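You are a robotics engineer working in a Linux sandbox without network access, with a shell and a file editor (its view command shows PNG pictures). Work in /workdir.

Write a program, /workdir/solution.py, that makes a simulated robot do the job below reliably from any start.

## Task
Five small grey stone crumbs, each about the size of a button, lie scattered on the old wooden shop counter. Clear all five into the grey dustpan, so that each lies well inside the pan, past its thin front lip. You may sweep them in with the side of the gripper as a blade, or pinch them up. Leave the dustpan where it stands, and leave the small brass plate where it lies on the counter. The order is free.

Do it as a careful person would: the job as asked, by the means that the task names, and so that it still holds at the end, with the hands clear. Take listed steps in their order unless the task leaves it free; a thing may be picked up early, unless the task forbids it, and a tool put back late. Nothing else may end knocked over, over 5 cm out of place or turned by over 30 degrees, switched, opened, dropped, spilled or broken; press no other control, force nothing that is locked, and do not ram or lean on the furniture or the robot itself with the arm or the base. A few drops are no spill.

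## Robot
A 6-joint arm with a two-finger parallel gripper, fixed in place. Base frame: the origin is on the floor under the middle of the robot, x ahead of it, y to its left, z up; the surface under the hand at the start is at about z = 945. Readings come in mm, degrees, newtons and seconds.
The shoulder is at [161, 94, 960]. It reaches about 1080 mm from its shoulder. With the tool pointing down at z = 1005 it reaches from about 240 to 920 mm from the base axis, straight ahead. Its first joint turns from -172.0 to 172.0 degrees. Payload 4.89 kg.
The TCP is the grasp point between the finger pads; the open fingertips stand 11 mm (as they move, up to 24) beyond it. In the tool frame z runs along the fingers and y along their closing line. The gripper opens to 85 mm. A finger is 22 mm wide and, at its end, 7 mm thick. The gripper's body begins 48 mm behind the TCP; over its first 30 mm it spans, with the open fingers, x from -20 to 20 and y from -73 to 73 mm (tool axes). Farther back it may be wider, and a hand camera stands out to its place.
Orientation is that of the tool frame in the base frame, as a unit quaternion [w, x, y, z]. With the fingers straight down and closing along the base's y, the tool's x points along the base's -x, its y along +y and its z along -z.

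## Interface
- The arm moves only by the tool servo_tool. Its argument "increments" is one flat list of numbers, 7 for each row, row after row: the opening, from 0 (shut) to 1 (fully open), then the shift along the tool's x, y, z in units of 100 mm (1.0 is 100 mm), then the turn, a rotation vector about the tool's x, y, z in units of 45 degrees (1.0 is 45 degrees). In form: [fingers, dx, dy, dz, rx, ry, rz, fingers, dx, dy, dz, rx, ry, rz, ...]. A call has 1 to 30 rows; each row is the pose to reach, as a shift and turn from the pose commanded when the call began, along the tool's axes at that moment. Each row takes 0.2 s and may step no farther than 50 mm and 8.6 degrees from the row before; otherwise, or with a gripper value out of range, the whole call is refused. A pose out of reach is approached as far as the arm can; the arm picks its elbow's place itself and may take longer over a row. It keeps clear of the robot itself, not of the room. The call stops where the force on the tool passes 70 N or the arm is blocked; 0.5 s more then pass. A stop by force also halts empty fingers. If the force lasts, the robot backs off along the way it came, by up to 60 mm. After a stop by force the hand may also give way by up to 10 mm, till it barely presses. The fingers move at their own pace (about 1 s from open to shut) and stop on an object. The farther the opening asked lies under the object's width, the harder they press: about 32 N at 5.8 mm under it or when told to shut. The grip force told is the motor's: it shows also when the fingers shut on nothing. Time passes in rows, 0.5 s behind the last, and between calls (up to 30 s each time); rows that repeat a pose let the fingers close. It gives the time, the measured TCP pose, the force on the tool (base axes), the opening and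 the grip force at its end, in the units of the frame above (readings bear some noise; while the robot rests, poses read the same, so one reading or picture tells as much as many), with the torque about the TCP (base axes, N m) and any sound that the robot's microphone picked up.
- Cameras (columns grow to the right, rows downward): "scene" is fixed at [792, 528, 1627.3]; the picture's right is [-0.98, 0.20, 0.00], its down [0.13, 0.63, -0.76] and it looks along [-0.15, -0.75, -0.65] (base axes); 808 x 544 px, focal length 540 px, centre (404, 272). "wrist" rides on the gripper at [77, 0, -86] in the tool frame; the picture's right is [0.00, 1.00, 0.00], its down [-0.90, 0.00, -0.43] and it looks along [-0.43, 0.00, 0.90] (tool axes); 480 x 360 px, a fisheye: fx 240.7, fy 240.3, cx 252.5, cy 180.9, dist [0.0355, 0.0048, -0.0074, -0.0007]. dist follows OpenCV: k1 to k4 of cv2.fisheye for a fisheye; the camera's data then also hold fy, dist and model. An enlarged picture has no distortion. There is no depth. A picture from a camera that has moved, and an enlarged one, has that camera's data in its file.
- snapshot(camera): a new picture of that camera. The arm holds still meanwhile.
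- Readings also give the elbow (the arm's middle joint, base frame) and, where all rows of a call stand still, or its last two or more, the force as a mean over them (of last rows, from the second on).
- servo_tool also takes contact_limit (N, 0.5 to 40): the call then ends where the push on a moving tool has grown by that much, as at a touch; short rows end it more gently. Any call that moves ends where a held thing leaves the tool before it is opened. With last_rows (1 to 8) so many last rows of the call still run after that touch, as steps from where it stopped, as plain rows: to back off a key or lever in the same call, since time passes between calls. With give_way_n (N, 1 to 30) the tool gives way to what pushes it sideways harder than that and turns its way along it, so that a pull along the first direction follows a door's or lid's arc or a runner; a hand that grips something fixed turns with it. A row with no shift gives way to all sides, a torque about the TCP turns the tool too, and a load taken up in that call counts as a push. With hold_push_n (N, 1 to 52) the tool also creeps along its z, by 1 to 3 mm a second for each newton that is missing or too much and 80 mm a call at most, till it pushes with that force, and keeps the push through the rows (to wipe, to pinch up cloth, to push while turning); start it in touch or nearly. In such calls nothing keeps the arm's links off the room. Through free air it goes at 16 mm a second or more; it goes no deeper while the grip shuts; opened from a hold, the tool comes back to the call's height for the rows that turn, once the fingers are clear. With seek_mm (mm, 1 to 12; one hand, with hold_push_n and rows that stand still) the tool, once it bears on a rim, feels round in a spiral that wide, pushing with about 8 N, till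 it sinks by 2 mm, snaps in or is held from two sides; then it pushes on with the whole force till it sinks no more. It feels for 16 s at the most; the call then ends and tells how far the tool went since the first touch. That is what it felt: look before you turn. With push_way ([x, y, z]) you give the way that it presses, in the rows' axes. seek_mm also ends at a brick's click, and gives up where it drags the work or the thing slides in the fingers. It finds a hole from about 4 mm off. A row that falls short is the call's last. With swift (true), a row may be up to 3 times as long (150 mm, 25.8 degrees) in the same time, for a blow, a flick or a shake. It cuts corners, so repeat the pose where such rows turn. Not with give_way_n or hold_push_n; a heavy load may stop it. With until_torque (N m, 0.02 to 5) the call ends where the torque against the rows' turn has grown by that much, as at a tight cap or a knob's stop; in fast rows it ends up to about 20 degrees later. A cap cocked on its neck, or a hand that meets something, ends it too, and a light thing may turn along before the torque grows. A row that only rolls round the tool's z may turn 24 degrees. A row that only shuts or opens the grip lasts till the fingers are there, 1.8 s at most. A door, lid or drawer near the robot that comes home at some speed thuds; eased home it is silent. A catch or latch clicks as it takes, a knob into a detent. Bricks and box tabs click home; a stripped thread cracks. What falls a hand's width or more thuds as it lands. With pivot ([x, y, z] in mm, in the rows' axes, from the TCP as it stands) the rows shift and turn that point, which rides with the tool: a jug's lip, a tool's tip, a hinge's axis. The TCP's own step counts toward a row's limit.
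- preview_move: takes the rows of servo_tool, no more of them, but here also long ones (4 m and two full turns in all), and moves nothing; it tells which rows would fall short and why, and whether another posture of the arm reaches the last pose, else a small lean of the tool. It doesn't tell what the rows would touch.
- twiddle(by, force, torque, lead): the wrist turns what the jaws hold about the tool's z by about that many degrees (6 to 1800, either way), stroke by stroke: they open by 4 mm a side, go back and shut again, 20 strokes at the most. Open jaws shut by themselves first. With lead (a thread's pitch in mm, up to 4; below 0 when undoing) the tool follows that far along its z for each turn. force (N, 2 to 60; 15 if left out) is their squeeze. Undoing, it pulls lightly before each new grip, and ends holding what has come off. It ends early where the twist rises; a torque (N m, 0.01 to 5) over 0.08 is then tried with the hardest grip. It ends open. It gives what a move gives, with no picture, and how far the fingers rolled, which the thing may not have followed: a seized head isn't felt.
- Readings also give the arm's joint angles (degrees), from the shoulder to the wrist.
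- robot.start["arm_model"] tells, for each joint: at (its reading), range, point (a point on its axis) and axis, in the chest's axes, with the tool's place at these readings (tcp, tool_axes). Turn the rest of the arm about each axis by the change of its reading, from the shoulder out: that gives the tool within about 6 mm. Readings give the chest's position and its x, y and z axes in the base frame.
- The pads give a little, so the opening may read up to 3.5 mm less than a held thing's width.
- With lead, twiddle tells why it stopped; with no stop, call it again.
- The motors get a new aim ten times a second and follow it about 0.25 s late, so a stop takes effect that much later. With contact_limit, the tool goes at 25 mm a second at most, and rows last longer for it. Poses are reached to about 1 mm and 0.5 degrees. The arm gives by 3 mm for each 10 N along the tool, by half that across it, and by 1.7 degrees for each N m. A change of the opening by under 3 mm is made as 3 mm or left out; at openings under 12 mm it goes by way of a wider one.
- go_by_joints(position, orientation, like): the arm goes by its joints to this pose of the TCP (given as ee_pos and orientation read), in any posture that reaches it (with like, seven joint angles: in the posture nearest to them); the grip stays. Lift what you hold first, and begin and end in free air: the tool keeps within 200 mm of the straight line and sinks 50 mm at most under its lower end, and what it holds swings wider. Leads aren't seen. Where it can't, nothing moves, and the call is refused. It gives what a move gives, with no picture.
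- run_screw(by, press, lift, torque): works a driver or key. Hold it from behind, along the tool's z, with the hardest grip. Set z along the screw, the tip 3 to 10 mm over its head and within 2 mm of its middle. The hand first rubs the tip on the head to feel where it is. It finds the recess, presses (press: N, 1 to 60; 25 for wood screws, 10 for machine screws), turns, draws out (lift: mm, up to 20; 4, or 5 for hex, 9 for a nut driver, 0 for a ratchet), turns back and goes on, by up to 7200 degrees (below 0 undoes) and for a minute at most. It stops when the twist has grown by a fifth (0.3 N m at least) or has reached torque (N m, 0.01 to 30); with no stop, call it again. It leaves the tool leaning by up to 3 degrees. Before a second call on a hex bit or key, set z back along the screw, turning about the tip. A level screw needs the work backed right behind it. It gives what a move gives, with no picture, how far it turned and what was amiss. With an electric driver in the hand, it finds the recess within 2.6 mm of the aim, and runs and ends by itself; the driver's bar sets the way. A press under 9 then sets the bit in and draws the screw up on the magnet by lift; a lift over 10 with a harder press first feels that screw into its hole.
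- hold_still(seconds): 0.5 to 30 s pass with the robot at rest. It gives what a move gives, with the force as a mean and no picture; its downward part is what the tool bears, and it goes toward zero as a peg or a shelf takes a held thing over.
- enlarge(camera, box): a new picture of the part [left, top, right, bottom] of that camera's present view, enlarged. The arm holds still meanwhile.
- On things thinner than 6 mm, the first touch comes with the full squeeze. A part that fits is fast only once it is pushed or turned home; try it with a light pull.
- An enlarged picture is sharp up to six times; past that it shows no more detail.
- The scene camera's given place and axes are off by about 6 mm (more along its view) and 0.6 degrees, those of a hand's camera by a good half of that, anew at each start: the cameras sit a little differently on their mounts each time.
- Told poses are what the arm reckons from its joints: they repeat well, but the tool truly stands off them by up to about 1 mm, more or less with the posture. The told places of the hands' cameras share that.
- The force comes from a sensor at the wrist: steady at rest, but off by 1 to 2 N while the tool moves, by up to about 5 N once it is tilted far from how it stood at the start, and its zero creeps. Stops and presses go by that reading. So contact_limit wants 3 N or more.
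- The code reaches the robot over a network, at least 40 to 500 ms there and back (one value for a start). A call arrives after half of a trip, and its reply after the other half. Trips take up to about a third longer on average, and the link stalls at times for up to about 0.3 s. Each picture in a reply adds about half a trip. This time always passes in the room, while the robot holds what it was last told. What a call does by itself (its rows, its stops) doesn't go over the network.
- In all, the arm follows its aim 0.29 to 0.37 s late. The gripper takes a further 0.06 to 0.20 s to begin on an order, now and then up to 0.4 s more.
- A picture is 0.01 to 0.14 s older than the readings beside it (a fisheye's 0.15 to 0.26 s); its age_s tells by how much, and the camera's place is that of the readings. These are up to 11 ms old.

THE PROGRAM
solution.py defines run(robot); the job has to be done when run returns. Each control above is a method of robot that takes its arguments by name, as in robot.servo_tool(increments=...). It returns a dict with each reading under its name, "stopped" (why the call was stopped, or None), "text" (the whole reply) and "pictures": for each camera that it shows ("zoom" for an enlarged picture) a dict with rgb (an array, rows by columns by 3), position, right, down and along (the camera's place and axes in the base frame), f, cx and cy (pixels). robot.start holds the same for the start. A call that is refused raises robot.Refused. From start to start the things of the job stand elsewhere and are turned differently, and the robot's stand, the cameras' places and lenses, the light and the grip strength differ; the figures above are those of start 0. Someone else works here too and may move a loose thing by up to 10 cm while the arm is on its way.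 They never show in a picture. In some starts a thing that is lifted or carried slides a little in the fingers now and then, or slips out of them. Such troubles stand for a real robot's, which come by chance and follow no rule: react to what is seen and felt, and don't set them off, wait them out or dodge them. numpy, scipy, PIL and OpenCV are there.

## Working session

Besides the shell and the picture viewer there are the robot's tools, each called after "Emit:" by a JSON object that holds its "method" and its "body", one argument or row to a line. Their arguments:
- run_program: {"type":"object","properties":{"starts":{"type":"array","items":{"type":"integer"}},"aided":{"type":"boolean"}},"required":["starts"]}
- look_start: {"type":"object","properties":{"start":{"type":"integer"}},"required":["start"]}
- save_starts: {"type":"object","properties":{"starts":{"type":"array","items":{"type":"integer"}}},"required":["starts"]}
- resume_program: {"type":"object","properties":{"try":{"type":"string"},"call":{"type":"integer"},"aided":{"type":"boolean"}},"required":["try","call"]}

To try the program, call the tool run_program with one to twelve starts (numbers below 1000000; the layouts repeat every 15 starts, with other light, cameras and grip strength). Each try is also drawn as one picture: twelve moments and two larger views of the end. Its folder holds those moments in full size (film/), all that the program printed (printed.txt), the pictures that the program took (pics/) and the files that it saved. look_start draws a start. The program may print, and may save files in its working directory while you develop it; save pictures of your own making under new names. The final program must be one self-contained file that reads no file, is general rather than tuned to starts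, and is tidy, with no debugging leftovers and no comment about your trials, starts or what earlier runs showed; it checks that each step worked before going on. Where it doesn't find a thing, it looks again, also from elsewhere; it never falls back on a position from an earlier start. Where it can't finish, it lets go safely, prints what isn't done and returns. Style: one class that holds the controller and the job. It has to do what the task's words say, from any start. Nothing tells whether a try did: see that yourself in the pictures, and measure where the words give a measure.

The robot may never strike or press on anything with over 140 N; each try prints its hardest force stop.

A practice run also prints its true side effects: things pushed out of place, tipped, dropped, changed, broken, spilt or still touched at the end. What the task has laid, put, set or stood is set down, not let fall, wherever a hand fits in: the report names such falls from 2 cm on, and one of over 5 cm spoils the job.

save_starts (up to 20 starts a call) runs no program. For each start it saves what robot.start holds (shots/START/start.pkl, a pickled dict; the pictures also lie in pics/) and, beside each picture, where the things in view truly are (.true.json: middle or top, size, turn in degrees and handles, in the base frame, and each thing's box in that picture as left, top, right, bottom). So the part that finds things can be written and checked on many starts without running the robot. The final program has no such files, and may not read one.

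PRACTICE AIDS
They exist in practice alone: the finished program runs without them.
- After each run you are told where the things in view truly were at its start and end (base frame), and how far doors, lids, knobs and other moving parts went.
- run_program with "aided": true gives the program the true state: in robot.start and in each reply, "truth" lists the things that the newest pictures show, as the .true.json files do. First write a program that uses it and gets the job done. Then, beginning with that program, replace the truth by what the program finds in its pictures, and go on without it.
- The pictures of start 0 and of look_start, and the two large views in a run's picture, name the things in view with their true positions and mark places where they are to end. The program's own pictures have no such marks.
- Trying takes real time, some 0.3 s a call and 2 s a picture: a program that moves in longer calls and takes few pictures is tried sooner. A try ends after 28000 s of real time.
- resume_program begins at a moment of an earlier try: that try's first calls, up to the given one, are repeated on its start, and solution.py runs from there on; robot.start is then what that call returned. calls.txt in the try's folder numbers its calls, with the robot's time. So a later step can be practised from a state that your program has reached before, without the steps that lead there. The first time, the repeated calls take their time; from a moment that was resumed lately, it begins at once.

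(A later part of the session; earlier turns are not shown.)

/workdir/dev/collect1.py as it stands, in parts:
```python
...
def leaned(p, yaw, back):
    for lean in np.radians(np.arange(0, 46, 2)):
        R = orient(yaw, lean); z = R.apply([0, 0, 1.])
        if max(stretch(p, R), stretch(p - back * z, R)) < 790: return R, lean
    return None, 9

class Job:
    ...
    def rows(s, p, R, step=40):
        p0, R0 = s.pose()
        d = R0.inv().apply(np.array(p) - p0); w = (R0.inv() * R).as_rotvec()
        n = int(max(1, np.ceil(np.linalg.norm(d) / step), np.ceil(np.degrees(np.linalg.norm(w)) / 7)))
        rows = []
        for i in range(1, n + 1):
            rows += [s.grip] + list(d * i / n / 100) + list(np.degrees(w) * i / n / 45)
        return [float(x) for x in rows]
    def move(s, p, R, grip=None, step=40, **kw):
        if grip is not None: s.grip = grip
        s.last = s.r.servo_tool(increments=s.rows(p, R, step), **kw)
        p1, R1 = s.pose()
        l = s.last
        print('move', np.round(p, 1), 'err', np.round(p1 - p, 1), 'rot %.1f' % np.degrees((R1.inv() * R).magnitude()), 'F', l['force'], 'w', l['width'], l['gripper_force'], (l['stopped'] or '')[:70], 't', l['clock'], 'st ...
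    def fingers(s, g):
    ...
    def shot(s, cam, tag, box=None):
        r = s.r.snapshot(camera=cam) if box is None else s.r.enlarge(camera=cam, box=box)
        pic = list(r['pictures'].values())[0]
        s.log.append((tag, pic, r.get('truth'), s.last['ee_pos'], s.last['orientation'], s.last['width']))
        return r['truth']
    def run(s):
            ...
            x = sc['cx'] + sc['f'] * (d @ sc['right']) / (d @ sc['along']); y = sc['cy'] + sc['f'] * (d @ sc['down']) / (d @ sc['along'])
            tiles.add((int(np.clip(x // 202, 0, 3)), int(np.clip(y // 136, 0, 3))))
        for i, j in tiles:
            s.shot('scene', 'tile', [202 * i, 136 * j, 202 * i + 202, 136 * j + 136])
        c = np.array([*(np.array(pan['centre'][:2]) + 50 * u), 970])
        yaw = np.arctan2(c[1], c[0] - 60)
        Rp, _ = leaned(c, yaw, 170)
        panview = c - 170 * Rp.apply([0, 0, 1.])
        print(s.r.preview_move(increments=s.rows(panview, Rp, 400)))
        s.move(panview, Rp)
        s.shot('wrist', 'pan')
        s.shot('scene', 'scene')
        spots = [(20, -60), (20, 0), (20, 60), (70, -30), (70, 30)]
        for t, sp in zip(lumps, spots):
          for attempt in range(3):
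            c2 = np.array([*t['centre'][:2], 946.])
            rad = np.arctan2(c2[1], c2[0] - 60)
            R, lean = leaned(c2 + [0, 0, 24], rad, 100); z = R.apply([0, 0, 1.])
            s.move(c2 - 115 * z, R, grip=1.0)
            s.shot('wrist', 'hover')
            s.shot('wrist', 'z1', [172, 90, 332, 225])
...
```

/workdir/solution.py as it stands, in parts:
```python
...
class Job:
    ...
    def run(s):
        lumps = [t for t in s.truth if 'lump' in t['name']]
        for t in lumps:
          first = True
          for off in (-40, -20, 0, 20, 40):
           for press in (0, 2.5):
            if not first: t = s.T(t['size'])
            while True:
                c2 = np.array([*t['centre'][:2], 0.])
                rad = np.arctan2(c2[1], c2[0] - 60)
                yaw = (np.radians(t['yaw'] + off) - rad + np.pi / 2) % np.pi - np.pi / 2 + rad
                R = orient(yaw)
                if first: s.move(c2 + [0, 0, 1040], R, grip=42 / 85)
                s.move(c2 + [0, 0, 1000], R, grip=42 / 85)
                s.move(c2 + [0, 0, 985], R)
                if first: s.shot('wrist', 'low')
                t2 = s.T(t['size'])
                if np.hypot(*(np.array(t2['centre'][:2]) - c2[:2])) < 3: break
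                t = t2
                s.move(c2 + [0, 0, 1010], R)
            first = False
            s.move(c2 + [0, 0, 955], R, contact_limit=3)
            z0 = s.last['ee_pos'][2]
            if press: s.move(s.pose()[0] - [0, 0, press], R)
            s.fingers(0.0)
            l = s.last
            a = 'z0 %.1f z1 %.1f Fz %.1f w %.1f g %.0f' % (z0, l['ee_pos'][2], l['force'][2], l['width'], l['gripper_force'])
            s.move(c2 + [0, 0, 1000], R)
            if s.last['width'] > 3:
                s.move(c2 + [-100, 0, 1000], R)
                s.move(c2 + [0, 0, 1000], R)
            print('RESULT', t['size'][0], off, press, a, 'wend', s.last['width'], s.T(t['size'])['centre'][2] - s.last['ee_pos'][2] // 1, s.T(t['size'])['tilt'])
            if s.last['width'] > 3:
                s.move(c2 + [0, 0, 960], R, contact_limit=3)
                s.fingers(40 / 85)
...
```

Emit:
{"method": "run_program", "body": {
  "starts": [3,14],
  "aided": true
}}

```text
start 3: the program ran to its end; ended at 621 s after 486 calls; force stops 0; side effects: none; picture: runs/006_start3/film.png
truly, at the start (base frame, mm): screed lump middle [573.0, -171.0, 949.0], turned 22.0 degrees; dustpan middle [495.0, -417.0, 977.0], turned -50.0 degrees; screed lump middle [724.0, -260.0, 950.0], turned 162.0 degrees; screed lump middle [618.0, -14.0, 950.0], turned -108.0 degrees; screed lump middle [727.0, -126.0, 950.0], turned -136.0 degrees; screed lump middle [790.0, -188.0, 950.0], turned 82.0 degrees; brass hanger plate middle [354.0, -226.0, 946.0], turned 135.0 degrees
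truly, at the end (base frame, mm): screed lump middle [571.0, -170.0, 949.0], turned 36.0 degrees; dustpan middle [495.0, -417.0, 977.0], turned -50.0 degrees; screed lump middle [732.0, -245.0, 950.0], turned -152.0 degrees; screed lump middle [571.0, -14.0, 950.0], turned -74.0 degrees; screed lump middle [731.0, -137.0, 949.0], turned -126.0 degrees; screed lump middle [782.0, -188.0, 950.0], turned 86.0 degrees; brass hanger plate middle [354.0, -226.0, 946.0], turned 135.0 degrees
 0.   1.4 -0.3] rot 0.4 F [-0.4, -0.3, -0.7] w 23.7 22.8  t 601.5 str 695 [-24.6, 35.8, 0.0, 63.4, 98.7, 90.0, 29.5]
RESULT 30.0 40 0 z0 968.0 z1 969.9 Fz 2.4 w 23.7 g 22 wend 23.7 -19.0 1
move [ 783. -185.  960.] err [ 0.  -0.5 10. ] rot 0.5 F [0.0, -0.6, 0.2] w 23.7 23.1 stopped in row 1: the force on the tool changed by as much as was aske t 603.8 str 680 [-24.8, 36.6, 0.0, 66.5, 102.8, 89.9, 28.8]
fingers 0.47058823529411764 [783.0, -185.5, 970.0] F [-0.3, -0.5, -0.5] w 40.5 0.0 None t 604.8
move [ 783. -185. 1000.] err [-0.1  0.5 -0.5] rot 0.3 F [-0.1, -0.2, -0.8] w 40.5 0.1  t 605.6 str 695 [-24.7, 35.4, 0.0, 64.2, 99.8, 89.8, 29.4]
move [ 782. -186. 1000.] err [ 0.8 -0.4  0.8] rot 0.4 F [-0.1, -0.3, -0.8] w 43.3 0.0  t 607.1 str 695 [-24.7, 35.7, 0.0, 63.4, 99.0, 90.4, 29.4]
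move [ 782. -186.  985.] err [-0.4 -0.1  0. ] rot 0.3 F [-0.6, -0.4, -0.6] w 43.3 0.0  t 607.9 str 689 [-24.9, 35.7, 0.0, 65.9, 101.8, 89.8, 29.2]
move [ 782. -186.  955.] err [-0.5  0.3 12.9] rot 0.2 F [0.0, -0.2, 0.5] w 43.3 0.0 stopped in row 1: the force on the tool changed by as much as was aske t 609.6 str 677 [-24.8, 36.2, 0.0, 67.5, 103.9, 89.9, 29.2]
move [ 781.5 -185.7  965.4] err [ 0.  -0.2  2.7] rot 0.5 F [-2.1, 0.1, 10.1] w 41.6 3.8  t 610.6 str 681 [-24.8, 36.3, 0.0, 67.3, 103.7, 90.0, 28.7]
fingers 0.0 [782.9, -185.4, 969.9] F [1.5, 2.0, 7.5] w 23.2 22.7 None t 611.8
move [ 782. -186. 1000.] err [-1.5 -0.2 -4.2] rot 0.5 F [-0.1, -0.4, -0.8] w 23.2 22.6  t 612.7 str 695 [-24.7, 35.5, 0.0, 64.6, 100.0, 90.5, 29.4]
move [ 682. -186. 1000.] err [-0.1  0.4 -1.2] rot 0.3 F [0.3, -0.4, -0.8] w 23.2 22.6  t 613.9 str 606 [-28.5, 22.2, 0.0, 84.5, 106.4, 90.0, 25.5]
move [ 782. -186. 1000.] err [0.6 0.5 0.4] rot 0.1 F [-0.5, -0.3, -0.7] w 23.2 23.1  t 615.2 str 695 [-24.7, 35.5, 0.0, 63.7, 99.3, 90.0, 29.4]
RESULT 30.0 40 2.5 z0 967.9 z1 969.9 Fz 7.5 w 23.2 g 23 wend 23.2 -19.0 0
move [ 782. -186.  960.] err [ 0.4 -0.8 10.1] rot 0.2 F [-0.1, -0.4, -0.1] w 23.2 22.9 stopped in row 2: the force on the tool changed by as much as was aske t 617.4 str 679 [-24.8, 36.4, 0.0, 66.9, 103.4, 90.0, 29.3]
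fingers 0.47058823529411764 [782.4, -186.8, 970.1] F [-0.2, -0.3, -0.6] w 40.0 0.2 None t 618.7
move [ 782. -186. 1000.] err [-1.   0.7 -0.5] rot 0.2 F [-0.2, -0.6, -1.0] w 40.0 0.1  t 619.5 str 695 [-24.8, 35.3, 0.0, 64.3, 99.7, 90.0, 29.3]
move [ 782. -186. 1040.] err [ 0.7 -0.6  0.2] rot 0.2 F [0.1, -0.6, -0.9] w 40.0 0.0  t 620.5 str 712 [-24.8, 34.8, 0.0, 59.1, 94.0, 90.0, 29.3]

start 14: the program ran to its end; ended at 680 s after 444 calls; force stops 0; side effects: none; picture: runs/006_start14/film.png
truly, at the start (base frame, mm): screed lump middle [622.0, -31.0, 949.0], turned -143.0 degrees; dustpan middle [502.0, -487.0, 977.0], turned 157.0 degrees; screed lump middle [439.0, -75.0, 950.0], turned 122.0 degrees; screed lump middle [570.0, 20.0, 950.0], turned 17.0 degrees; screed lump middle [849.0, 35.0, 950.0], turned 120.0 degrees; screed lump middle [683.0, -299.0, 950.0], turned 172.0 degrees; brass hanger plate middle [383.0, -211.0, 946.0], turned 135.0 degrees
truly, at the end (base frame, mm): screed lump middle [622.0, -29.0, 949.0], turned -155.0 degrees; dustpan middle [502.0, -487.0, 977.0], turned 157.0 degrees; screed lump middle [473.0, -62.0, 950.0], turned -179.0 degrees; screed lump middle [571.0, 24.0, 950.0], turned -33.0 degrees; screed lump middle [841.0, 64.0, 950.0], turned 11.0 degrees; screed lump middle [678.0, -310.0, 950.0], turned 168.0 degrees; brass hanger plate middle [383.0, -211.0, 946.0], turned 135.0 degrees
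  0.1 -0.2] rot 0.2 F [0.2, -0.5, -0.6] w 22.8 33.8  t 657.5 str 644 [-37.9, 27.5, 0.0, 76.5, 104.1, 89.8, -69.8]
RESULT 30.0 40 0 z0 966.8 z1 968.7 Fz 4.6 w 23.2 g 34 wend 22.8 -18.0 4
move [ 677. -310.  960.] err [ 0.1 -0.1 10.2] rot 0.3 F [0.0, -0.5, 1.2] w 22.8 33.8 stopped in row 1: the force on the tool changed by as much as was aske t 659.9 str 627 [-37.8, 28.8, 0.0, 79.1, 107.9, 90.3, -69.6]
fingers 0.47058823529411764 [677.1, -310.0, 970.2] F [0.1, -0.6, 0.0] w 40.4 0.1 None t 661.4
move [ 677. -310. 1000.] err [-0.1 -0.6 -0.4] rot 0.3 F [0.1, -0.7, -0.3] w 40.4 0.0  t 662.5 str 644 [-38.0, 27.6, 0.0, 76.5, 104.1, 89.8, -69.8]
move [ 678. -310. 1000.] err [ 0.   0.8 -0.2] rot 0.4 F [0.5, -0.8, 0.3] w 43.2 0.1  t 663.7 str 645 [-37.6, 27.7, 0.0, 76.2, 103.9, 90.4, -67.5]
move [ 678. -310.  985.] err [ 0.1 -1.1  0.4] rot 0.3 F [0.0, 0.1, 0.2] w 43.2 0.1  t 664.8 str 638 [-37.9, 28.3, 0.0, 77.5, 105.8, 89.9, -67.8]
move [ 678. -310.  955.] err [ 0.1 -0.1 12.5] rot 0.3 F [0.4, -0.6, 2.6] w 37.6 0.5 stopped in row 1: the force on the tool changed by as much as was aske t 666.8 str 626 [-37.8, 29.0, 0.0, 79.2, 108.2, 89.9, -68.2]
move [ 678.1 -310.1  965. ] err [-0.1 -0.1  2.4] rot 0.1 F [-0.7, -0.6, 7.0] w 38.0 0.3  t 667.9 str 630 [-37.8, 29.0, 0.0, 79.2, 108.2, 90.0, -67.8]
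fingers 0.0 [677.8, -309.4, 968.7] F [-0.1, 0.1, 9.9] w 23.2 34.1 None t 669.6
move [ 678. -310. 1000.] err [ 0.  -0.8 -4.7] rot 0.0 F [0.4, -0.4, -0.2] w 22.4 33.4  t 670.8 str 645 [-37.9, 27.9, 0.0, 76.6, 104.5, 90.0, -67.9]
move [ 578. -310. 1000.] err [0.4 0.4 0.4] rot 0.1 F [0.9, -0.4, -0.2] w 22.4 33.7  t 672.3 str 565 [-43.7, 16.0, 0.0, 92.7, 108.8, 89.9, -73.7]
move [ 678. -310. 1000.] err [-0.2 -0.1 -0.7] rot 0.0 F [-0.1, -0.2, 0.0] w 22.4 33.9  t 673.9 str 645 [-37.8, 27.7, 0.0, 76.3, 104.0, 90.0, -67.9]
RESULT 30.0 40 2.5 z0 967.5 z1 968.7 Fz 9.9 w 23.2 g 34 wend 22.4 -19.0 4
move [ 678. -310.  960.] err [-0.1  0.  10.2] rot 0.1 F [0.2, -0.7, 1.7] w 22.4 34.1 stopped in row 1: the force on the tool changed by as much as was aske t 676.2 str 628 [-37.9, 28.8, 0.0, 79.0, 107.8, 89.9, -67.9]
fingers 0.47058823529411764 [677.8, -310.0, 970.2] F [-0.1, -0.6, 0.3] w 40.4 0.2 None t 677.6
move [ 678. -310. 1000.] err [-0.1 -0.1  0. ] rot 0.1 F [0.4, -0.7, -0.6] w 40.4 0.0  t 678.7 str 645 [-37.8, 27.7, 0.0, 76.2, 104.0, 90.0, -67.9]
move [ 678. -310. 1040.] err [-0.1 -0.1 -0.1] rot 0.1 F [0.3, -0.4, -0.2] w 40.4 0.0  t 680.0 str 663 [-37.8, 26.6, 0.0, 71.9, 98.6, 90.0, -67.9]
```

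```bash
cd /workdir; paste <(grep -E "RESULT" runs/006_start3/printed.txt | cut -c8-) <(grep -E "RESULT" runs/006_start14/printed.txt | cut -c8-) | sed 's/z0 //g;s/z1 //g;s/wend/>/g'
```

```text
27.0 -40 0 968.0 969.6 Fz 4.3 w 21.1 g 24 > 21.1 -20.0 0	27.0 -40 0 967.0 968.7 Fz 5.3 w 21.2 g 34 > 0.0 -49.0 0
27.0 -40 2.5 968.6 969.8 Fz 12.1 w 21.1 g 22 > 21.1 -20.0 0	27.0 -40 2.5 967.1 969.0 Fz 1.4 w 21.2 g 34 > 0.0 -49.0 0
27.0 -20 0 967.8 969.9 Fz 6.8 w 18.8 g 22 > 17.2 -21.0 2	27.0 -20 0 967.1 969.0 Fz 6.4 w 18.8 g 34 > 17.2 -21.0 1
27.0 -20 2.5 968.7 970.3 Fz 2.5 w 19.2 g 23 > 16.8 -22.0 7	27.0 -20 2.5 967.4 970.0 Fz 2.6 w 17.2 g 34 > 17.2 -20.0 2
27.0 0 0 968.0 969.8 Fz 4.4 w 17.6 g 23 > 17.2 -20.0 2	27.0 0 0 967.1 968.8 Fz 6.0 w 17.6 g 34 > 17.2 -18.0 3
27.0 0 2.5 967.9 969.9 Fz 11.4 w 17.2 g 21 > 17.2 -20.0 0	27.0 0 2.5 967.0 968.9 Fz 11.7 w 17.2 g 34 > 17.2 -20.0 1
27.0 20 0 968.7 970.1 Fz 5.4 w 20.4 g 23 > 17.6 -23.0 7	27.0 20 0 967.5 970.0 Fz 7.5 w 18.8 g 34 > 17.2 -20.0 10
27.0 20 2.5 968.5 970.1 Fz 10.3 w 20.9 g 23 > 17.2 -23.0 7	27.0 20 2.5 966.9 969.2 Fz 9.5 w 20.0 g 34 > 16.8 -22.0 4
27.0 40 0 968.6 969.7 Fz 5.4 w 22.4 g 22 > 0.0 -48.0 0	27.0 40 0 967.3 973.2 Fz 13.1 w 16.8 g 34 > 0.0 -43.0 0
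27.0 40 2.5 968.1 969.7 Fz 10.3 w 22.4 g 23 > 0.0 -46.0 0	27.0 40 2.5 967.1 969.9 Fz 13.3 w 20.8 g 33 > 0.0 -44.0 0
29.0 -40 0 968.1 970.0 Fz 4.3 w 20.4 g 23 > 20.4 -19.0 0	29.0 -40 0 967.1 968.8 Fz 4.8 w 20.4 g 34 > 20.4 -18.0 0
29.0 -40 2.5 968.1 970.0 Fz 8.0 w 20.4 g 24 > 20.4 -19.0 0	29.0 -40 2.5 967.0 968.9 Fz 11.9 w 20.4 g 34 > 20.4 -18.0 0
29.0 -20 0 968.4 970.1 Fz 4.2 w 19.2 g 23 > 14.0 -25.0 6	29.0 -20 0 967.7 970.4 Fz 8.6 w 17.6 g 34 > 0.0 -46.0 0
29.0 -20 2.5 968.0 970.1 Fz 8.6 w 19.2 g 23 > 14.8 -24.0 5	29.0 -20 2.5 967.2 969.1 Fz 12.1 w 18.8 g 34 > 0.0 -44.0 0
29.0 0 0 968.0 970.2 Fz 3.4 w 19.2 g 22 > 0.0 -47.0 0	29.0 0 0 967.2 969.3 Fz 6.5 w 18.8 g 34 > 0.0 -47.0 0
29.0 0 2.5 968.2 970.1 Fz 8.9 w 19.2 g 23 > 0.0 -45.0 0	29.0 0 2.5 967.1 969.1 Fz 11.8 w 18.8 g 34 > 0.0 -45.0 0
29.0 20 0 968.3 971.2 Fz 6.5 w 17.6 g 23 > 0.0 -46.0 0	29.0 20 0 967.2 970.4 Fz 9.1 w 17.6 g 34 > 0.0 -45.0 0
29.0 20 2.5 968.3 970.4 Fz 9.6 w 19.2 g 23 > 0.0 -44.0 0	29.0 20 2.5 967.1 969.7 Fz 12.2 w 18.0 g 34 > 0.0 -44.0 0
29.0 40 0 968.1 970.0 Fz 4.1 w 22.0 g 23 > 0.0 -47.0 0	29.0 40 0 967.1 969.6 Fz 6.6 w 21.6 g 34 > 0.0 -46.0 0
29.0 40 2.5 968.1 969.9 Fz 9.1 w 22.0 g 23 > 0.0 -46.0 0	29.0 40 2.5 967.0 973.2 Fz 19.8 w 16.0 g 28 > 0.0 -45.0 0
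32.0 -40 0 967.9 969.7 Fz 4.6 w 24.8 g 23 > 24.8 -18.0 1	32.0 -40 0 967.0 968.9 Fz 5.4 w 24.4 g 34 > 24.4 -18.0 1
32.0 -40 2.5 968.3 969.7 Fz 9.0 w 24.8 g 23 > 24.8 -18.0 0	32.0 -40 2.5 967.1 968.7 Fz 10.3 w 24.4 g 34 > 24.4 -18.0 1
32.0 -20 0 968.3 970.0 Fz 4.0 w 23.2 g 23 > 15.3 -25.0 4	32.0 -20 0 968.2 971.9 Fz 12.1 w 18.4 g 34 > 0.0 -44.0 0
32.0 -20 2.5 968.2 970.0 Fz 8.2 w 23.7 g 23 > 0.0 -49.0 176	32.0 -20 2.5 967.0 969.2 Fz 10.0 w 23.2 g 29 > 0.0 -45.0 0
32.0 0 0 968.1 969.9 Fz 3.5 w 20.9 g 23 > 20.9 -20.0 174	32.0 0 0 967.0 969.1 Fz 5.1 w 19.2 g 34 > 18.4 -20.0 6
32.0 0 2.5 968.6 969.8 Fz 11.0 w 20.4 g 23 > 20.4 -19.0 176	32.0 0 2.5 967.1 969.0 Fz 11.4 w 19.2 g 34 > 17.2 -21.0 5
32.0 20 0 968.6 969.7 Fz 5.0 w 25.6 g 23 > 25.6 -19.0 175	32.0 20 0 966.9 969.0 Fz 6.2 w 20.4 g 33 > 17.2 -22.0 3
32.0 20 2.5 968.4 969.7 Fz 9.5 w 25.6 g 23 > 25.6 -19.0 176	32.0 20 2.5 966.8 969.0 Fz 10.8 w 20.4 g 34 > 18.0 -20.0 6
32.0 40 0 967.6 969.4 Fz 4.4 w 26.0 g 23 > 26.0 -19.0 177	32.0 40 0 967.1 969.1 Fz 6.3 w 20.8 g 34 > 20.4 -19.0 1
32.0 40 2.5 968.1 969.6 Fz 9.9 w 26.0 g 23 > 26.0 -19.0 176	32.0 40 2.5 967.7 969.0 Fz 11.4 w 21.2 g 33 > 20.8 -18.0 1
24.0 -40 0 968.2 970.0 Fz 3.7 w 18.3 g 23 > 18.3 -20.0 1	24.0 -40 0 967.3 969.3 Fz 3.4 w 18.4 g 34 > 0.0 -47.0 0
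24.0 -40 2.5 968.4 970.3 Fz 0.3 w 18.3 g 24 > 18.3 -20.0 0	24.0 -40 2.5 967.0 969.1 Fz 9.0 w 18.4 g 33 > 0.0 -45.0 0
24.0 -20 0 968.8 970.0 Fz 5.2 w 16.8 g 22 > 15.3 -22.0 2	24.0 -20 0 967.0 969.6 Fz 5.8 w 15.6 g 34 > 14.8 -20.0 2
24.0 -20 2.5 967.9 970.2 Fz 10.1 w 16.8 g 23 > 15.3 -22.0 2	24.0 -20 2.5 967.2 969.1 Fz 7.7 w 16.0 g 34 > 14.8 -20.0 2
24.0 0 0 968.0 970.1 Fz 4.3 w 15.3 g 23 > 15.3 -20.0 1	24.0 0 0 967.2 969.0 Fz 3.7 w 15.2 g 33 > 15.2 -19.0 2
24.0 0 2.5 968.8 970.1 Fz 9.1 w 15.3 g 23 > 15.3 -19.0 0	24.0 0 2.5 966.9 969.2 Fz 8.0 w 15.2 g 34 > 15.2 -19.0 0
24.0 20 0 968.8 970.7 Fz 5.0 w 16.8 g 23 > 0.0 -47.0 172	24.0 20 0 966.9 970.4 Fz 7.1 w 15.6 g 34 > 0.0 -45.0 0
24.0 20 2.5 968.2 970.1 Fz 8.6 w 18.3 g 23 > 18.3 -21.0 172	24.0 20 2.5 967.1 969.7 Fz 10.1 w 16.0 g 33 > 0.0 -44.0 0
24.0 40 0 968.3 970.0 Fz 3.9 w 19.6 g 23 > 19.6 -21.0 173	24.0 40 0 967.2 969.5 Fz 5.6 w 18.4 g 34 > 0.0 -46.0 0
24.0 40 2.5 967.9 970.0 Fz 8.7 w 19.6 g 23 > 19.6 -21.0 172	24.0 40 2.5 967.2 969.1 Fz 8.5 w 18.8 g 33 > 0.0 -45.0 0
30.0 -40 0 968.1 970.3 Fz 4.4 w 26.5 g 23 > 0.0 -47.0 0	30.0 -40 0 967.1 971.6 Fz 9.5 w 23.6 g 33 > 0.0 -45.0 0
30.0 -40 2.5 968.0 969.7 Fz 7.3 w 26.7 g 22 > 0.0 -45.0 0	30.0 -40 2.5 967.2 969.9 Fz 11.5 w 25.6 g 34 > 0.0 -43.0 0
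30.0 -20 0 968.4 969.7 Fz 3.5 w 26.7 g 23 > 0.0 -47.0 0	30.0 -20 0 967.2 970.7 Fz 7.7 w 24.4 g 34 > 0.0 -45.0 0
30.0 -20 2.5 968.2 969.8 Fz 7.1 w 26.7 g 22 > 0.0 -45.0 0	30.0 -20 2.5 967.0 968.9 Fz 8.3 w 26.4 g 28 > 0.0 -45.0 0
30.0 0 0 968.3 969.9 Fz 3.7 w 22.4 g 22 > 22.4 -19.0 0	30.0 0 0 967.3 969.2 Fz 3.0 w 22.4 g 34 > 22.4 -18.0 1
30.0 0 2.5 968.7 969.9 Fz 8.8 w 22.8 g 22 > 22.4 -20.0 1	30.0 0 2.5 967.0 969.0 Fz 8.8 w 22.4 g 35 > 22.4 -18.0 1
30.0 20 0 968.7 969.9 Fz 3.9 w 23.2 g 23 > 23.2 -19.0 1	30.0 20 0 968.0 968.9 Fz 4.7 w 23.2 g 34 > 22.8 -18.0 2
30.0 20 2.5 969.1 970.0 Fz 7.2 w 23.2 g 23 > 23.2 -19.0 0	30.0 20 2.5 967.3 968.7 Fz 9.6 w 23.2 g 34 > 22.8 -18.0 2
30.0 40 0 968.0 969.9 Fz 2.4 w 23.7 g 22 > 23.7 -19.0 1	30.0 40 0 966.8 968.7 Fz 4.6 w 23.2 g 34 > 22.8 -18.0 4
30.0 40 2.5 967.9 969.9 Fz 7.5 w 23.2 g 23 > 23.2 -19.0 0	30.0 40 2.5 967.5 968.7 Fz 9.9 w 23.2 g 34 > 22.4 -19.0 4
```

```bash
cd /workdir; cp solution.py dev/exp2.py; python3 - <<'E'
src=open('dev/collect1.py').read()
head=src[:src.index('        spots = [')].replace("        print(s.r.preview_move(increments=s.rows(panview, Rp, 400)))\n","")
head=head.replace("        print('move', np.round","        if s.last['stopped'] or np.linalg.norm(p1-p)>4: print('move', np.round")
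body='''
        for t in lumps:
            c2 = np.array([*t['centre'][:2], 946.])
            rad = np.arctan2(c2[1], c2[0] - 60)
            R, lean = leaned(c2 + [0, 0, 24], rad, 100); z = R.apply([0, 0, 1.])
            s.move(c2 - 115 * z + np.r_[np.random.uniform(-12, 12, 2), 0], R, grip=1.0)
            tr = s.shot('wrist', 'z1', [162, 60, 342, 225])
            t = ([x for x in tr if x['name'] == t['name'] and x['size'] == t['size']] + [t])[0]
            c2 = np.array([*t['centre'][:2], 946.])
            best = None
            for dy in np.radians(np.arange(-90, 91, 5)):
                R, lean = leaned(c2 + [0, 0, 24], rad + dy, 70)
                mis = abs((rad + dy - np.radians(t['yaw']) + np.pi / 2) % np.pi - np.pi / 2)
                cost = mis + 4 * lean
                if best is None or cost < best[0]: best = cost, R, lean, mis
            _, R, lean, mis = best; z = R.apply([0, 0, 1.])
            s.move(c2 - 90 * z, R, grip=0.5)
            s.move(c2 - 50 * z, R)
            tr = s.shot('wrist', 'low', [182, 130, 322, 270])
            s.move(c2 - 115 * z, R)
        pickle.dump(s.log, open('log.pkl', 'wb'))

def run(robot):
    Job(robot).run()
'''
open('solution.py','w').write(head+body)
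E
cp solution.py dev/collect2.py
```

```text
(no output)
```

Emit:
{"method": "run_program", "body": {
  "starts": [2,4,5,6,8,9,10,11,12,13,14,15],
  "aided": true
}}

```text
start 2: the program ran to its end; ended at 54 s after 38 calls; force stops 0; side effects: none; picture: runs/007_start2/film.png
truly, at the start (base frame, mm): screed lump middle [721.0, -281.0, 949.0], turned 13.0 degrees; dustpan middle [681.0, -572.0, 977.0], turned 97.0 degrees; screed lump middle [552.0, -45.0, 950.0], turned 83.0 degrees; screed lump middle [401.0, -236.0, 950.0], turned -80.0 degrees; screed lump middle [674.0, -148.0, 950.0], turned 141.0 degrees; screed lump middle [836.0, -304.0, 950.0], turned 93.0 degrees
truly, at the end (base frame, mm): screed lump middle [721.0, -281.0, 949.0], turned 13.0 degrees; dustpan middle [681.0, -572.0, 977.0], turned 97.0 degrees; screed lump middle [552.0, -45.0, 950.0], turned 83.0 degrees; screed lump middle [401.0, -236.0, 950.0], turned -80.0 degrees; screed lump middle [674.0, -148.0, 950.0], turned 141.0 degrees; screed lump middle [836.0, -304.0, 950.0], turned 93.0 degrees

start 4: the program ran to its end; ended at 45 s after 37 calls; force stops 0; side effects: none; picture: runs/007_start4/film.png
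truly, at the start (base frame, mm): screed lump middle [700.0, -98.0, 949.0], turned -68.0 degrees; dustpan middle [667.0, -525.0, 977.0], turned 165.0 degrees; screed lump middle [835.0, -90.0, 950.0], turned 123.0 degrees; screed lump middle [443.0, -239.0, 950.0], turned -37.0 degrees; screed lump middle [847.0, 180.0, 950.0], turned 58.0 degrees; screed lump middle [808.0, -261.0, 950.0], turned -138.0 degrees; brass hanger plate middle [472.0, -193.0, 946.0], turned 135.0 degrees
truly, at the end (base frame, mm): screed lump middle [700.0, -98.0, 949.0], turned -68.0 degrees; dustpan middle [667.0, -525.0, 977.0], turned 165.0 degrees; screed lump middle [835.0, -90.0, 950.0], turned 123.0 degrees; screed lump middle [443.0, -239.0, 950.0], turned -37.0 degrees; screed lump middle [808.0, -261.0, 950.0], turned -138.0 degrees; brass hanger plate middle [472.0, -193.0, 946.0], turned 135.0 degrees

start 5: the program ran to its end; ended at 54 s after 37 calls; force stops 0; side effects: none; picture: runs/007_start5/film.png
truly, at the start (base frame, mm): screed lump middle [403.0, -374.0, 949.0], turned -21.0 degrees; dustpan middle [305.0, -774.0, 977.0], turned 61.0 degrees; screed lump middle [734.0, -129.0, 950.0], turned -101.0 degrees; screed lump middle [529.0, -260.0, 950.0], turned -127.0 degrees; screed lump middle [555.0, -427.0, 950.0], turned -8.0 degrees; screed lump middle [688.0, -530.0, 950.0], turned -149.0 degrees; brass hanger plate middle [339.0, -396.0, 946.0], turned 135.0 degrees
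truly, at the end (base frame, mm): screed lump middle [403.0, -374.0, 949.0], turned -21.0 degrees; dustpan middle [305.0, -774.0, 977.0], turned 61.0 degrees; screed lump middle [734.0, -129.0, 950.0], turned -101.0 degrees; screed lump middle [529.0, -260.0, 950.0], turned -127.0 degrees; screed lump middle [555.0, -427.0, 950.0], turned -8.0 degrees; screed lump middle [738.0, -548.0, 950.0], turned -148.0 degrees; brass hanger plate middle [339.0, -396.0, 946.0], turned 135.0 degrees

start 6: the program ran to its end; ended at 53 s after 36 calls; force stops 0; side effects: none; picture: runs/007_start6/film.png
truly, at the start (base frame, mm): screed lump middle [674.0, -7.0, 949.0], turned 89.0 degrees; dustpan middle [407.0, -531.0, 977.0], turned -120.0 degrees; screed lump middle [536.0, -32.0, 950.0], turned 81.0 degrees; screed lump middle [551.0, 39.0, 950.0], turned 174.0 degrees; screed lump middle [763.0, -150.0, 950.0], turned 137.0 degrees; screed lump middle [524.0, -225.0, 950.0], turned -63.0 degrees
truly, at the end (base frame, mm): screed lump middle [674.0, -7.0, 949.0], turned 89.0 degrees; dustpan middle [407.0, -531.0, 977.0], turned -120.0 degrees; screed lump middle [536.0, -32.0, 950.0], turned 81.0 degrees; screed lump middle [551.0, 39.0, 950.0], turned 174.0 degrees; screed lump middle [763.0, -150.0, 950.0], turned 137.0 degrees; screed lump middle [524.0, -225.0, 950.0], turned -63.0 degrees; brass hanger plate middle [314.0, -187.0, 946.0], turned 135.0 degrees

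start 8: the program ran to its end; ended at 35 s after 38 calls; force stops 0; side effects: none; picture: runs/007_start8/film.png
truly, at the start (base frame, mm): screed lump middle [554.0, -141.0, 949.0], turned 134.0 degrees; dustpan middle [596.0, -509.0, 977.0], turned 176.0 degrees; screed lump middle [644.0, -41.0, 950.0], turned -25.0 degrees; screed lump middle [602.0, -134.0, 950.0], turned 47.0 degrees; screed lump middle [748.0, -194.0, 950.0], turned 150.0 degrees; screed lump middle [839.0, -314.0, 950.0], turned -19.0 degrees; brass hanger plate middle [384.0, -186.0, 946.0], turned 135.0 degrees
truly, at the end (base frame, mm): screed lump middle [554.0, -141.0, 949.0], turned 134.0 degrees; dustpan middle [596.0, -509.0, 977.0], turned 176.0 degrees; screed lump middle [644.0, -41.0, 950.0], turned -25.0 degrees; screed lump middle [602.0, -134.0, 950.0], turned 47.0 degrees; screed lump middle [748.0, -194.0, 950.0], turned 150.0 degrees; screed lump middle [839.0, -314.0, 950.0], turned -19.0 degrees

start 9: the program ran to its end; ended at 49 s after 37 calls; force stops 0; side effects: none; picture: runs/007_start9/film.png
truly, at the start (base frame, mm): screed lump middle [543.0, -318.0, 949.0], turned -69.0 degrees; dustpan middle [609.0, -590.0, 977.0], turned 39.0 degrees; screed lump middle [733.0, -192.0, 950.0], turned -92.0 degrees; screed lump middle [453.0, -130.0, 950.0], turned -75.0 degrees; screed lump middle [619.0, -223.0, 950.0], turned -167.0 degrees; screed lump middle [731.0, -353.0, 950.0], turned 87.0 degrees; brass hanger plate middle [390.0, -274.0, 946.0], turned 135.0 degrees
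truly, at the end (base frame, mm): screed lump middle [543.0, -318.0, 949.0], turned -69.0 degrees; dustpan middle [609.0, -590.0, 977.0], turned 39.0 degrees; screed lump middle [733.0, -192.0, 950.0], turned -92.0 degrees; screed lump middle [399.0, -173.0, 950.0], turned -67.0 degrees; screed lump middle [619.0, -223.0, 950.0], turned -167.0 degrees; screed lump middle [731.0, -353.0, 950.0], turned 87.0 degrees; brass hanger plate middle [390.0, -274.0, 946.0], turned 135.0 degrees

start 10: the program ran to its end; ended at 42 s after 37 calls; force stops 0; side effects: none; picture: runs/007_start10/film.png
truly, at the start (base frame, mm): screed lump middle [368.0, -198.0, 949.0], turned 14.0 degrees; dustpan middle [505.0, -560.0, 977.0], turned -91.0 degrees; screed lump middle [474.0, -208.0, 950.0], turned 162.0 degrees; screed lump middle [536.0, -165.0, 950.0], turned -138.0 degrees; screed lump middle [596.0, -39.0, 950.0], turned -24.0 degrees; screed lump middle [864.0, -201.0, 950.0], turned 61.0 degrees
truly, at the end (base frame, mm): screed lump middle [368.0, -198.0, 949.0], turned 14.0 degrees; dustpan middle [505.0, -560.0, 977.0], turned -91.0 degrees; screed lump middle [474.0, -208.0, 950.0], turned 162.0 degrees; screed lump middle [536.0, -165.0, 950.0], turned -138.0 degrees; screed lump middle [596.0, -39.0, 950.0], turned -24.0 degrees; screed lump middle [864.0, -201.0, 950.0], turned 61.0 degrees

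start 11: the program ran to its end; ended at 46 s after 37 calls; force stops 0; side effects: none; picture: runs/007_start11/film.png
truly, at the start (base frame, mm): screed lump middle [757.0, 50.0, 949.0], turned -168.0 degrees; dustpan middle [742.0, -329.0, 977.0], turned 35.0 degrees; screed lump middle [852.0, 72.0, 950.0], turned 113.0 degrees; screed lump middle [853.0, -90.0, 950.0], turned -4.0 degrees; screed lump middle [870.0, 253.0, 950.0], turned -161.0 degrees; screed lump middle [901.0, 122.0, 950.0], turned -63.0 degrees; brass hanger plate middle [540.0, -125.0, 946.0], turned 135.0 degrees
truly, at the end (base frame, mm): screed lump middle [757.0, 50.0, 949.0], turned -168.0 degrees; dustpan middle [742.0, -329.0, 977.0], turned 35.0 degrees; screed lump middle [852.0, 72.0, 950.0], turned 113.0 degrees; screed lump middle [853.0, -90.0, 950.0], turned -4.0 degrees; screed lump middle [870.0, 253.0, 950.0], turned -161.0 degrees; screed lump middle [901.0, 122.0, 950.0], turned -63.0 degrees

start 12: the program ran to its end; ended at 41 s after 37 calls; force stops 0; side effects: none; picture: runs/007_start12/film.png
truly, at the start (base frame, mm): screed lump middle [639.0, 16.0, 949.0], turned 104.0 degrees; dustpan middle [764.0, -457.0, 977.0], turned -151.0 degrees; screed lump middle [717.0, -112.0, 950.0], turned -62.0 degrees; screed lump middle [593.0, 35.0, 950.0], turned -122.0 degrees; screed lump middle [806.0, 149.0, 950.0], turned -140.0 degrees; screed lump middle [725.0, -174.0, 950.0], turned -54.0 degrees; brass hanger plate middle [547.0, -118.0, 946.0], turned 135.0 degrees
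truly, at the end (base frame, mm): screed lump middle [639.0, 16.0, 949.0], turned 104.0 degrees; dustpan middle [764.0, -457.0, 977.0], turned -151.0 degrees; screed lump middle [717.0, -112.0, 950.0], turned -62.0 degrees; screed lump middle [593.0, 35.0, 950.0], turned -122.0 degrees; screed lump middle [806.0, 149.0, 950.0], turned -140.0 degrees; screed lump middle [725.0, -174.0, 950.0], turned -54.0 degrees; brass hanger plate middle [547.0, -118.0, 946.0], turned 135.0 degrees

start 13: the program ran to its end; ended at 45 s after 39 calls; force stops 0; side effects: none; picture: runs/007_start13/film.png
truly, at the start (base frame, mm): screed lump middle [599.0, -219.0, 949.0], turned -23.0 degrees; dustpan middle [450.0, -672.0, 977.0], turned 42.0 degrees; screed lump middle [430.0, -84.0, 950.0], turned -7.0 degrees; screed lump middle [148.0, -386.0, 950.0], turned -149.0 degrees; screed lump middle [539.0, -19.0, 950.0], turned 16.0 degrees; screed lump middle [644.0, -385.0, 950.0], turned 90.0 degrees; brass hanger plate middle [259.0, -335.0, 946.0], turned 135.0 degrees
truly, at the end (base frame, mm): screed lump middle [599.0, -219.0, 949.0], turned -23.0 degrees; dustpan middle [450.0, -672.0, 977.0], turned 42.0 degrees; screed lump middle [430.0, -84.0, 950.0], turned -7.0 degrees; screed lump middle [148.0, -386.0, 950.0], turned -149.0 degrees; screed lump middle [539.0, -19.0, 950.0], turned 16.0 degrees; screed lump middle [706.0, -454.0, 950.0], turned 96.0 degrees; brass hanger plate middle [259.0, -335.0, 946.0], turned 135.0 degrees

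start 14: the program ran to its end; ended at 48 s after 37 calls; force stops 0; side effects: none; picture: runs/007_start14/film.png
truly, at the start (base frame, mm): screed lump middle [622.0, -31.0, 949.0], turned -143.0 degrees; dustpan middle [502.0, -487.0, 977.0], turned 157.0 degrees; screed lump middle [439.0, -75.0, 950.0], turned 122.0 degrees; screed lump middle [570.0, 20.0, 950.0], turned 17.0 degrees; screed lump middle [849.0, 35.0, 950.0], turned 120.0 degrees; screed lump middle [683.0, -299.0, 950.0], turned 172.0 degrees; brass hanger plate middle [383.0, -211.0, 946.0], turned 135.0 degrees
truly, at the end (base frame, mm): screed lump middle [622.0, -31.0, 949.0], turned -143.0 degrees; dustpan middle [502.0, -487.0, 977.0], turned 157.0 degrees; screed lump middle [439.0, -75.0, 950.0], turned 122.0 degrees; screed lump middle [570.0, 20.0, 950.0], turned 17.0 degrees; screed lump middle [849.0, 35.0, 950.0], turned 120.0 degrees; screed lump middle [683.0, -299.0, 950.0], turned 172.0 degrees; brass hanger plate middle [383.0, -211.0, 946.0], turned 135.0 degrees

start 15: the program ran to its end; ended at 45 s after 36 calls; force stops 0; side effects: none; picture: runs/007_start15/film.png
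truly, at the start (base frame, mm): screed lump middle [838.0, -199.0, 949.0], turned 92.0 degrees; dustpan middle [656.0, -313.0, 977.0], turned -55.0 degrees; screed lump middle [797.0, -149.0, 950.0], turned 87.0 degrees; screed lump middle [768.0, 52.0, 950.0], turned -173.0 degrees; screed lump middle [847.0, 156.0, 950.0], turned -40.0 degrees; screed lump middle [808.0, -91.0, 950.0], turned -120.0 degrees; brass hanger plate middle [544.0, -121.0, 946.0], turned 135.0 degrees
truly, at the end (base frame, mm): screed lump middle [838.0, -199.0, 949.0], turned 92.0 degrees; dustpan middle [656.0, -313.0, 977.0], turned -55.0 degrees; screed lump middle [797.0, -149.0, 950.0], turned 87.0 degrees; screed lump middle [768.0, 52.0, 950.0], turned -173.0 degrees; screed lump middle [847.0, 156.0, 950.0], turned -40.0 degrees; screed lump middle [808.0, -91.0, 950.0], turned -120.0 degrees; brass hanger plate middle [544.0, -121.0, 946.0], turned 135.0 degrees
```

Emit:
{"method": "save_starts", "body": {
  "starts": [20,21,22,23,24,25,26,27,28,29,30,31,32,33,34,35,36,37,38,39]
}}

```text
shots/20: start.pkl, pics/000_scene.true.json, pics/000_wrist.true.json
shots/21: start.pkl, pics/000_scene.true.json, pics/000_wrist.true.json
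shots/22: start.pkl, pics/000_scene.true.json, pics/000_wrist.true.json
shots/23: start.pkl, pics/000_scene.true.json, pics/000_wrist.true.json
shots/24: start.pkl, pics/000_scene.true.json, pics/000_wrist.true.json
shots/25: start.pkl, pics/000_scene.true.json, pics/000_wrist.true.json
shots/26: start.pkl, pics/000_scene.true.json, pics/000_wrist.true.json
shots/27: start.pkl, pics/000_scene.true.json, pics/000_wrist.true.json
shots/28: start.pkl, pics/000_scene.true.json, pics/000_wrist.true.json
shots/29: start.pkl, pics/000_scene.true.json, pics/000_wrist.true.json
shots/30: start.pkl, pics/000_scene.true.json, pics/000_wrist.true.json
shots/31: start.pkl, pics/000_scene.true.json, pics/000_wrist.true.json
shots/32: start.pkl, pics/000_scene.true.json, pics/000_wrist.true.json
shots/33: start.pkl, pics/000_scene.true.json, pics/000_wrist.true.json
shots/34: start.pkl, pics/000_scene.true.json, pics/000_wrist.true.json
shots/35: start.pkl, pics/000_scene.true.json, pics/000_wrist.true.json
shots/36: start.pkl, pics/000_scene.true.json, pics/000_wrist.true.json
shots/37: start.pkl, pics/000_scene.true.json, pics/000_wrist.true.json
shots/38: start.pkl, pics/000_scene.true.json, pics/000_wrist.true.json
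shots/39: start.pkl, pics/000_scene.true.json, pics/000_wrist.true.json
```

```bash
cd /workdir; cat runs/007*/printed.txt | cut -c1-200 | head; cat > dev/common.py <<'E'
import pickle,glob,numpy as np,cv2,json
def logs(pats=('runs/004*','runs/007*')):
    for p in pats:
        for d in sorted(glob.glob(p)):
            yield d.split('/')[-1], pickle.load(open(d+'/log.pkl','rb'))
def project(pic,P):
    d=np.asarray(P,float)-pic['position']
    x,y,z=d@pic['right'],d@pic['down'],d@pic['along']
    if pic.get('model')=='fisheye':
        r=np.hypot(x,y)+1e-9; t=np.arctan2(r,z); k=pic['dist']
        s=t*(1+k[0]*t**2+k[1]*t**4+k[2]*t**6+k[3]*t**8)/r
        return np.stack([pic['cx']+pic['f']*x*s,pic['cy']+pic['fy']*y*s],-1)
    z=np.maximum(z,1e-3)
    return np.stack([pic['cx']+pic['f']*x/z,pic['cy']+pic['f']*y/z],-1)
def rect(pic,c,half,res,z,yaw=0):
    g=np.arange(-half,half,res); X,Y=np.meshgrid(g,g)
    ca,sa=np.cos(yaw),np.sin(yaw)
    P=np.stack([c[0]+ca*X-sa*Y,c[1]+sa*X+ca*Y,X*0+z],-1)
    uv=project(pic,P).astype(np.float32)-0.5
    return cv2.remap(pic['rgb'],uv[...,0],uv[...,1],cv2.INTER_LINEAR)
def grid(ims,n):
    ims=list(ims)
    while len(ims)%n: ims.append(ims[0]*0)
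    return np.vstack([np.hstack(ims[i:i+n]) for i in range(0,len(ims),n)])
def nearest(tr,ee):
    L=[t for t in tr if 'lump' in t['name']]
    return min(L,key=lambda t:np.hypot(t['centre'][0]-ee[0],t['centre'][1]-ee[1]))
E
cat > dev/a.py <<'E'
import sys; sys.path.insert(0,'dev')
from common import *
ims=[]
for n,L in logs():
    k=0
    for tag,pic,tr,ee,q,w in L:
        if tag=='z1':
            k+=1
            if k not in (2,5): continue
            t=nearest(tr,ee)
            im=rect(pic,t['centre'],30,0.4,946)
            f=cv2.GaussianBlur(im.astype(np.float32),(0,0),1.5)+1
            a=np.log(f[...,0]/f[...,1]); b=np.log(f[...,2]*2/(f[...,1]+f[...,0]))
            ch=np.stack([(a-np.median(a))*2500+128,0*a+128,(b-np.median(b))*2000+128],-1).clip(0,255).astype(np.uint8)
            ims+=[im,ch]
cv2.imwrite('dev/a.png',grid(ims,10)[:,:,::-1])
E
python3 dev/a.py
```

```text
(no output)
```

View /workdir/dev/a.png

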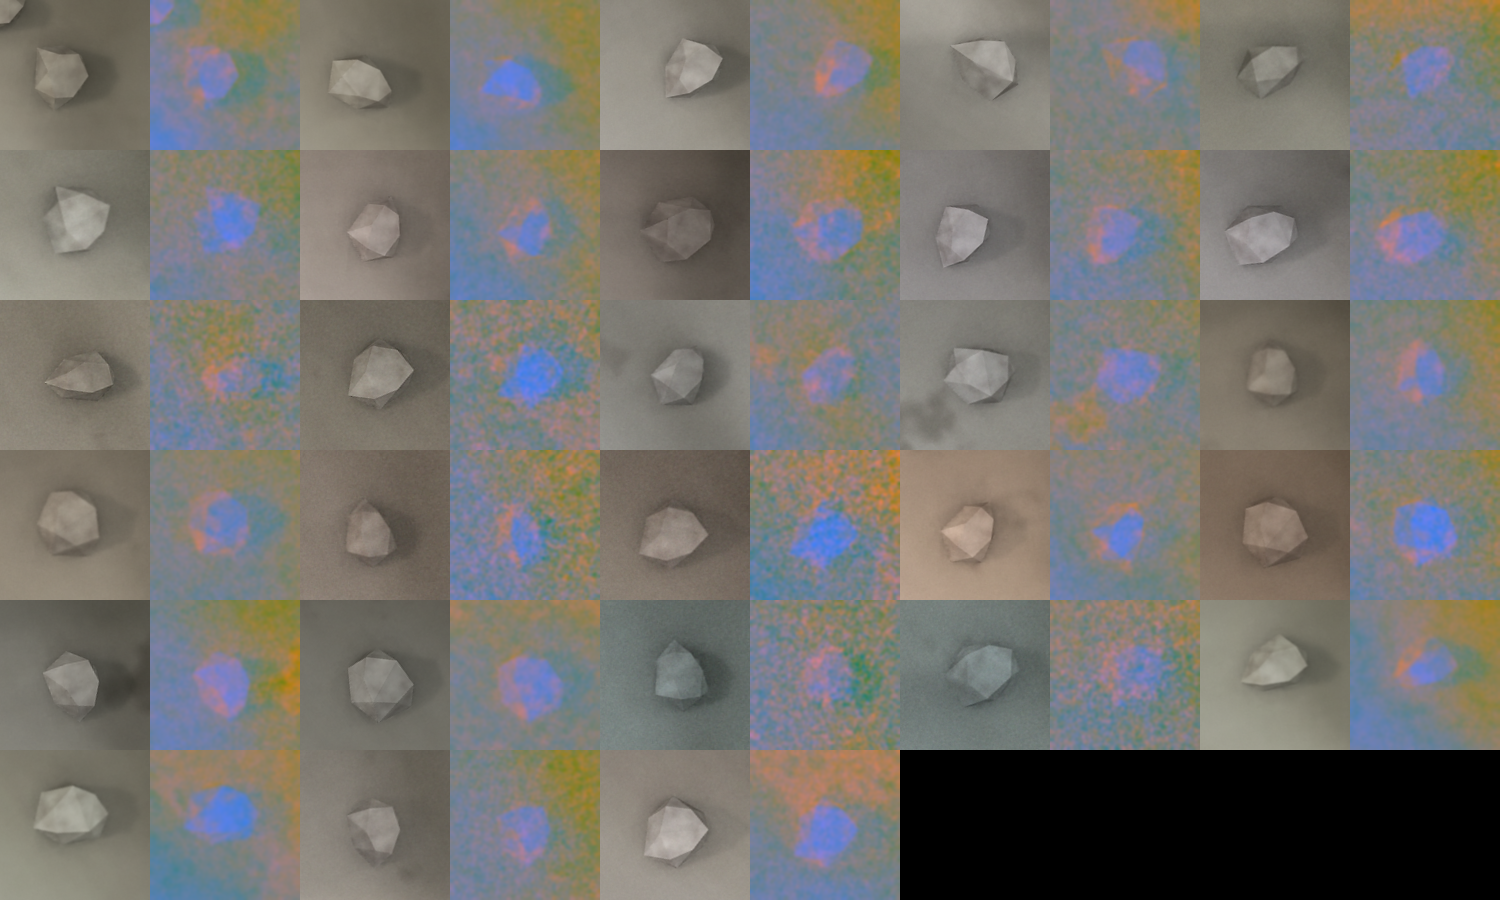

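```bash
cd /workdir; cat > dev/a.py <<'E'
import sys; sys.path.insert(0,'dev')
from common import *
from scipy import ndimage as ni
ims=[]
def crisp(rgb,s=1.2):
    g=np.sqrt(rgb.astype(np.float32).mean(2)+1)
    g=np.log(rgb.astype(np.float32).mean(2)+20)
    def gr(s):
        b=cv2.GaussianBlur(g,(0,0),s); return cv2.Sobel(b,-1,1,0)/8,cv2.Sobel(b,-1,0,1)/8
    a=gr(s); b=gr(3*s)
    m=np.hypot(a[0]-b[0],a[1]-b[1])
    return m/np.median(m),np.median(m)
for n,L in logs():
    k=0
    for tag,pic,tr,ee,q,w in L:
        if tag=='z1':
            k+=1
            if k not in (2,5): continue
            t=nearest(tr,ee)
            m,nz=crisp(pic['rgb'])
            if k==2: print(n,pic['f'],'%.4f'%nz)
            p=dict(pic); p['rgb']=(np.sqrt(m/20)*255).clip(0,255).astype(np.uint8)
            im=rect(p,t['centre'],30,0.3,946)
            ims+=[im]
cv2.imwrite('dev/a.png',grid(ims,7))
E
python3 dev/a.py
```

```text
004_start1 667.1 0.0011
004_start7 667.1 0.0014
007_start10 565.5 0.0021
007_start11 565.5 0.0018
007_start12 565.5 0.0022
007_start13 565.5 0.0036
007_start14 565.5 0.0026
007_start15 565.5 0.0017
007_start2 565.5 0.0039
007_start4 565.5 0.0017
007_start5 565.5 0.0012
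007_start6 565.5 0.0037
007_start8 565.5 0.0009
007_start9 565.5 0.0020
```

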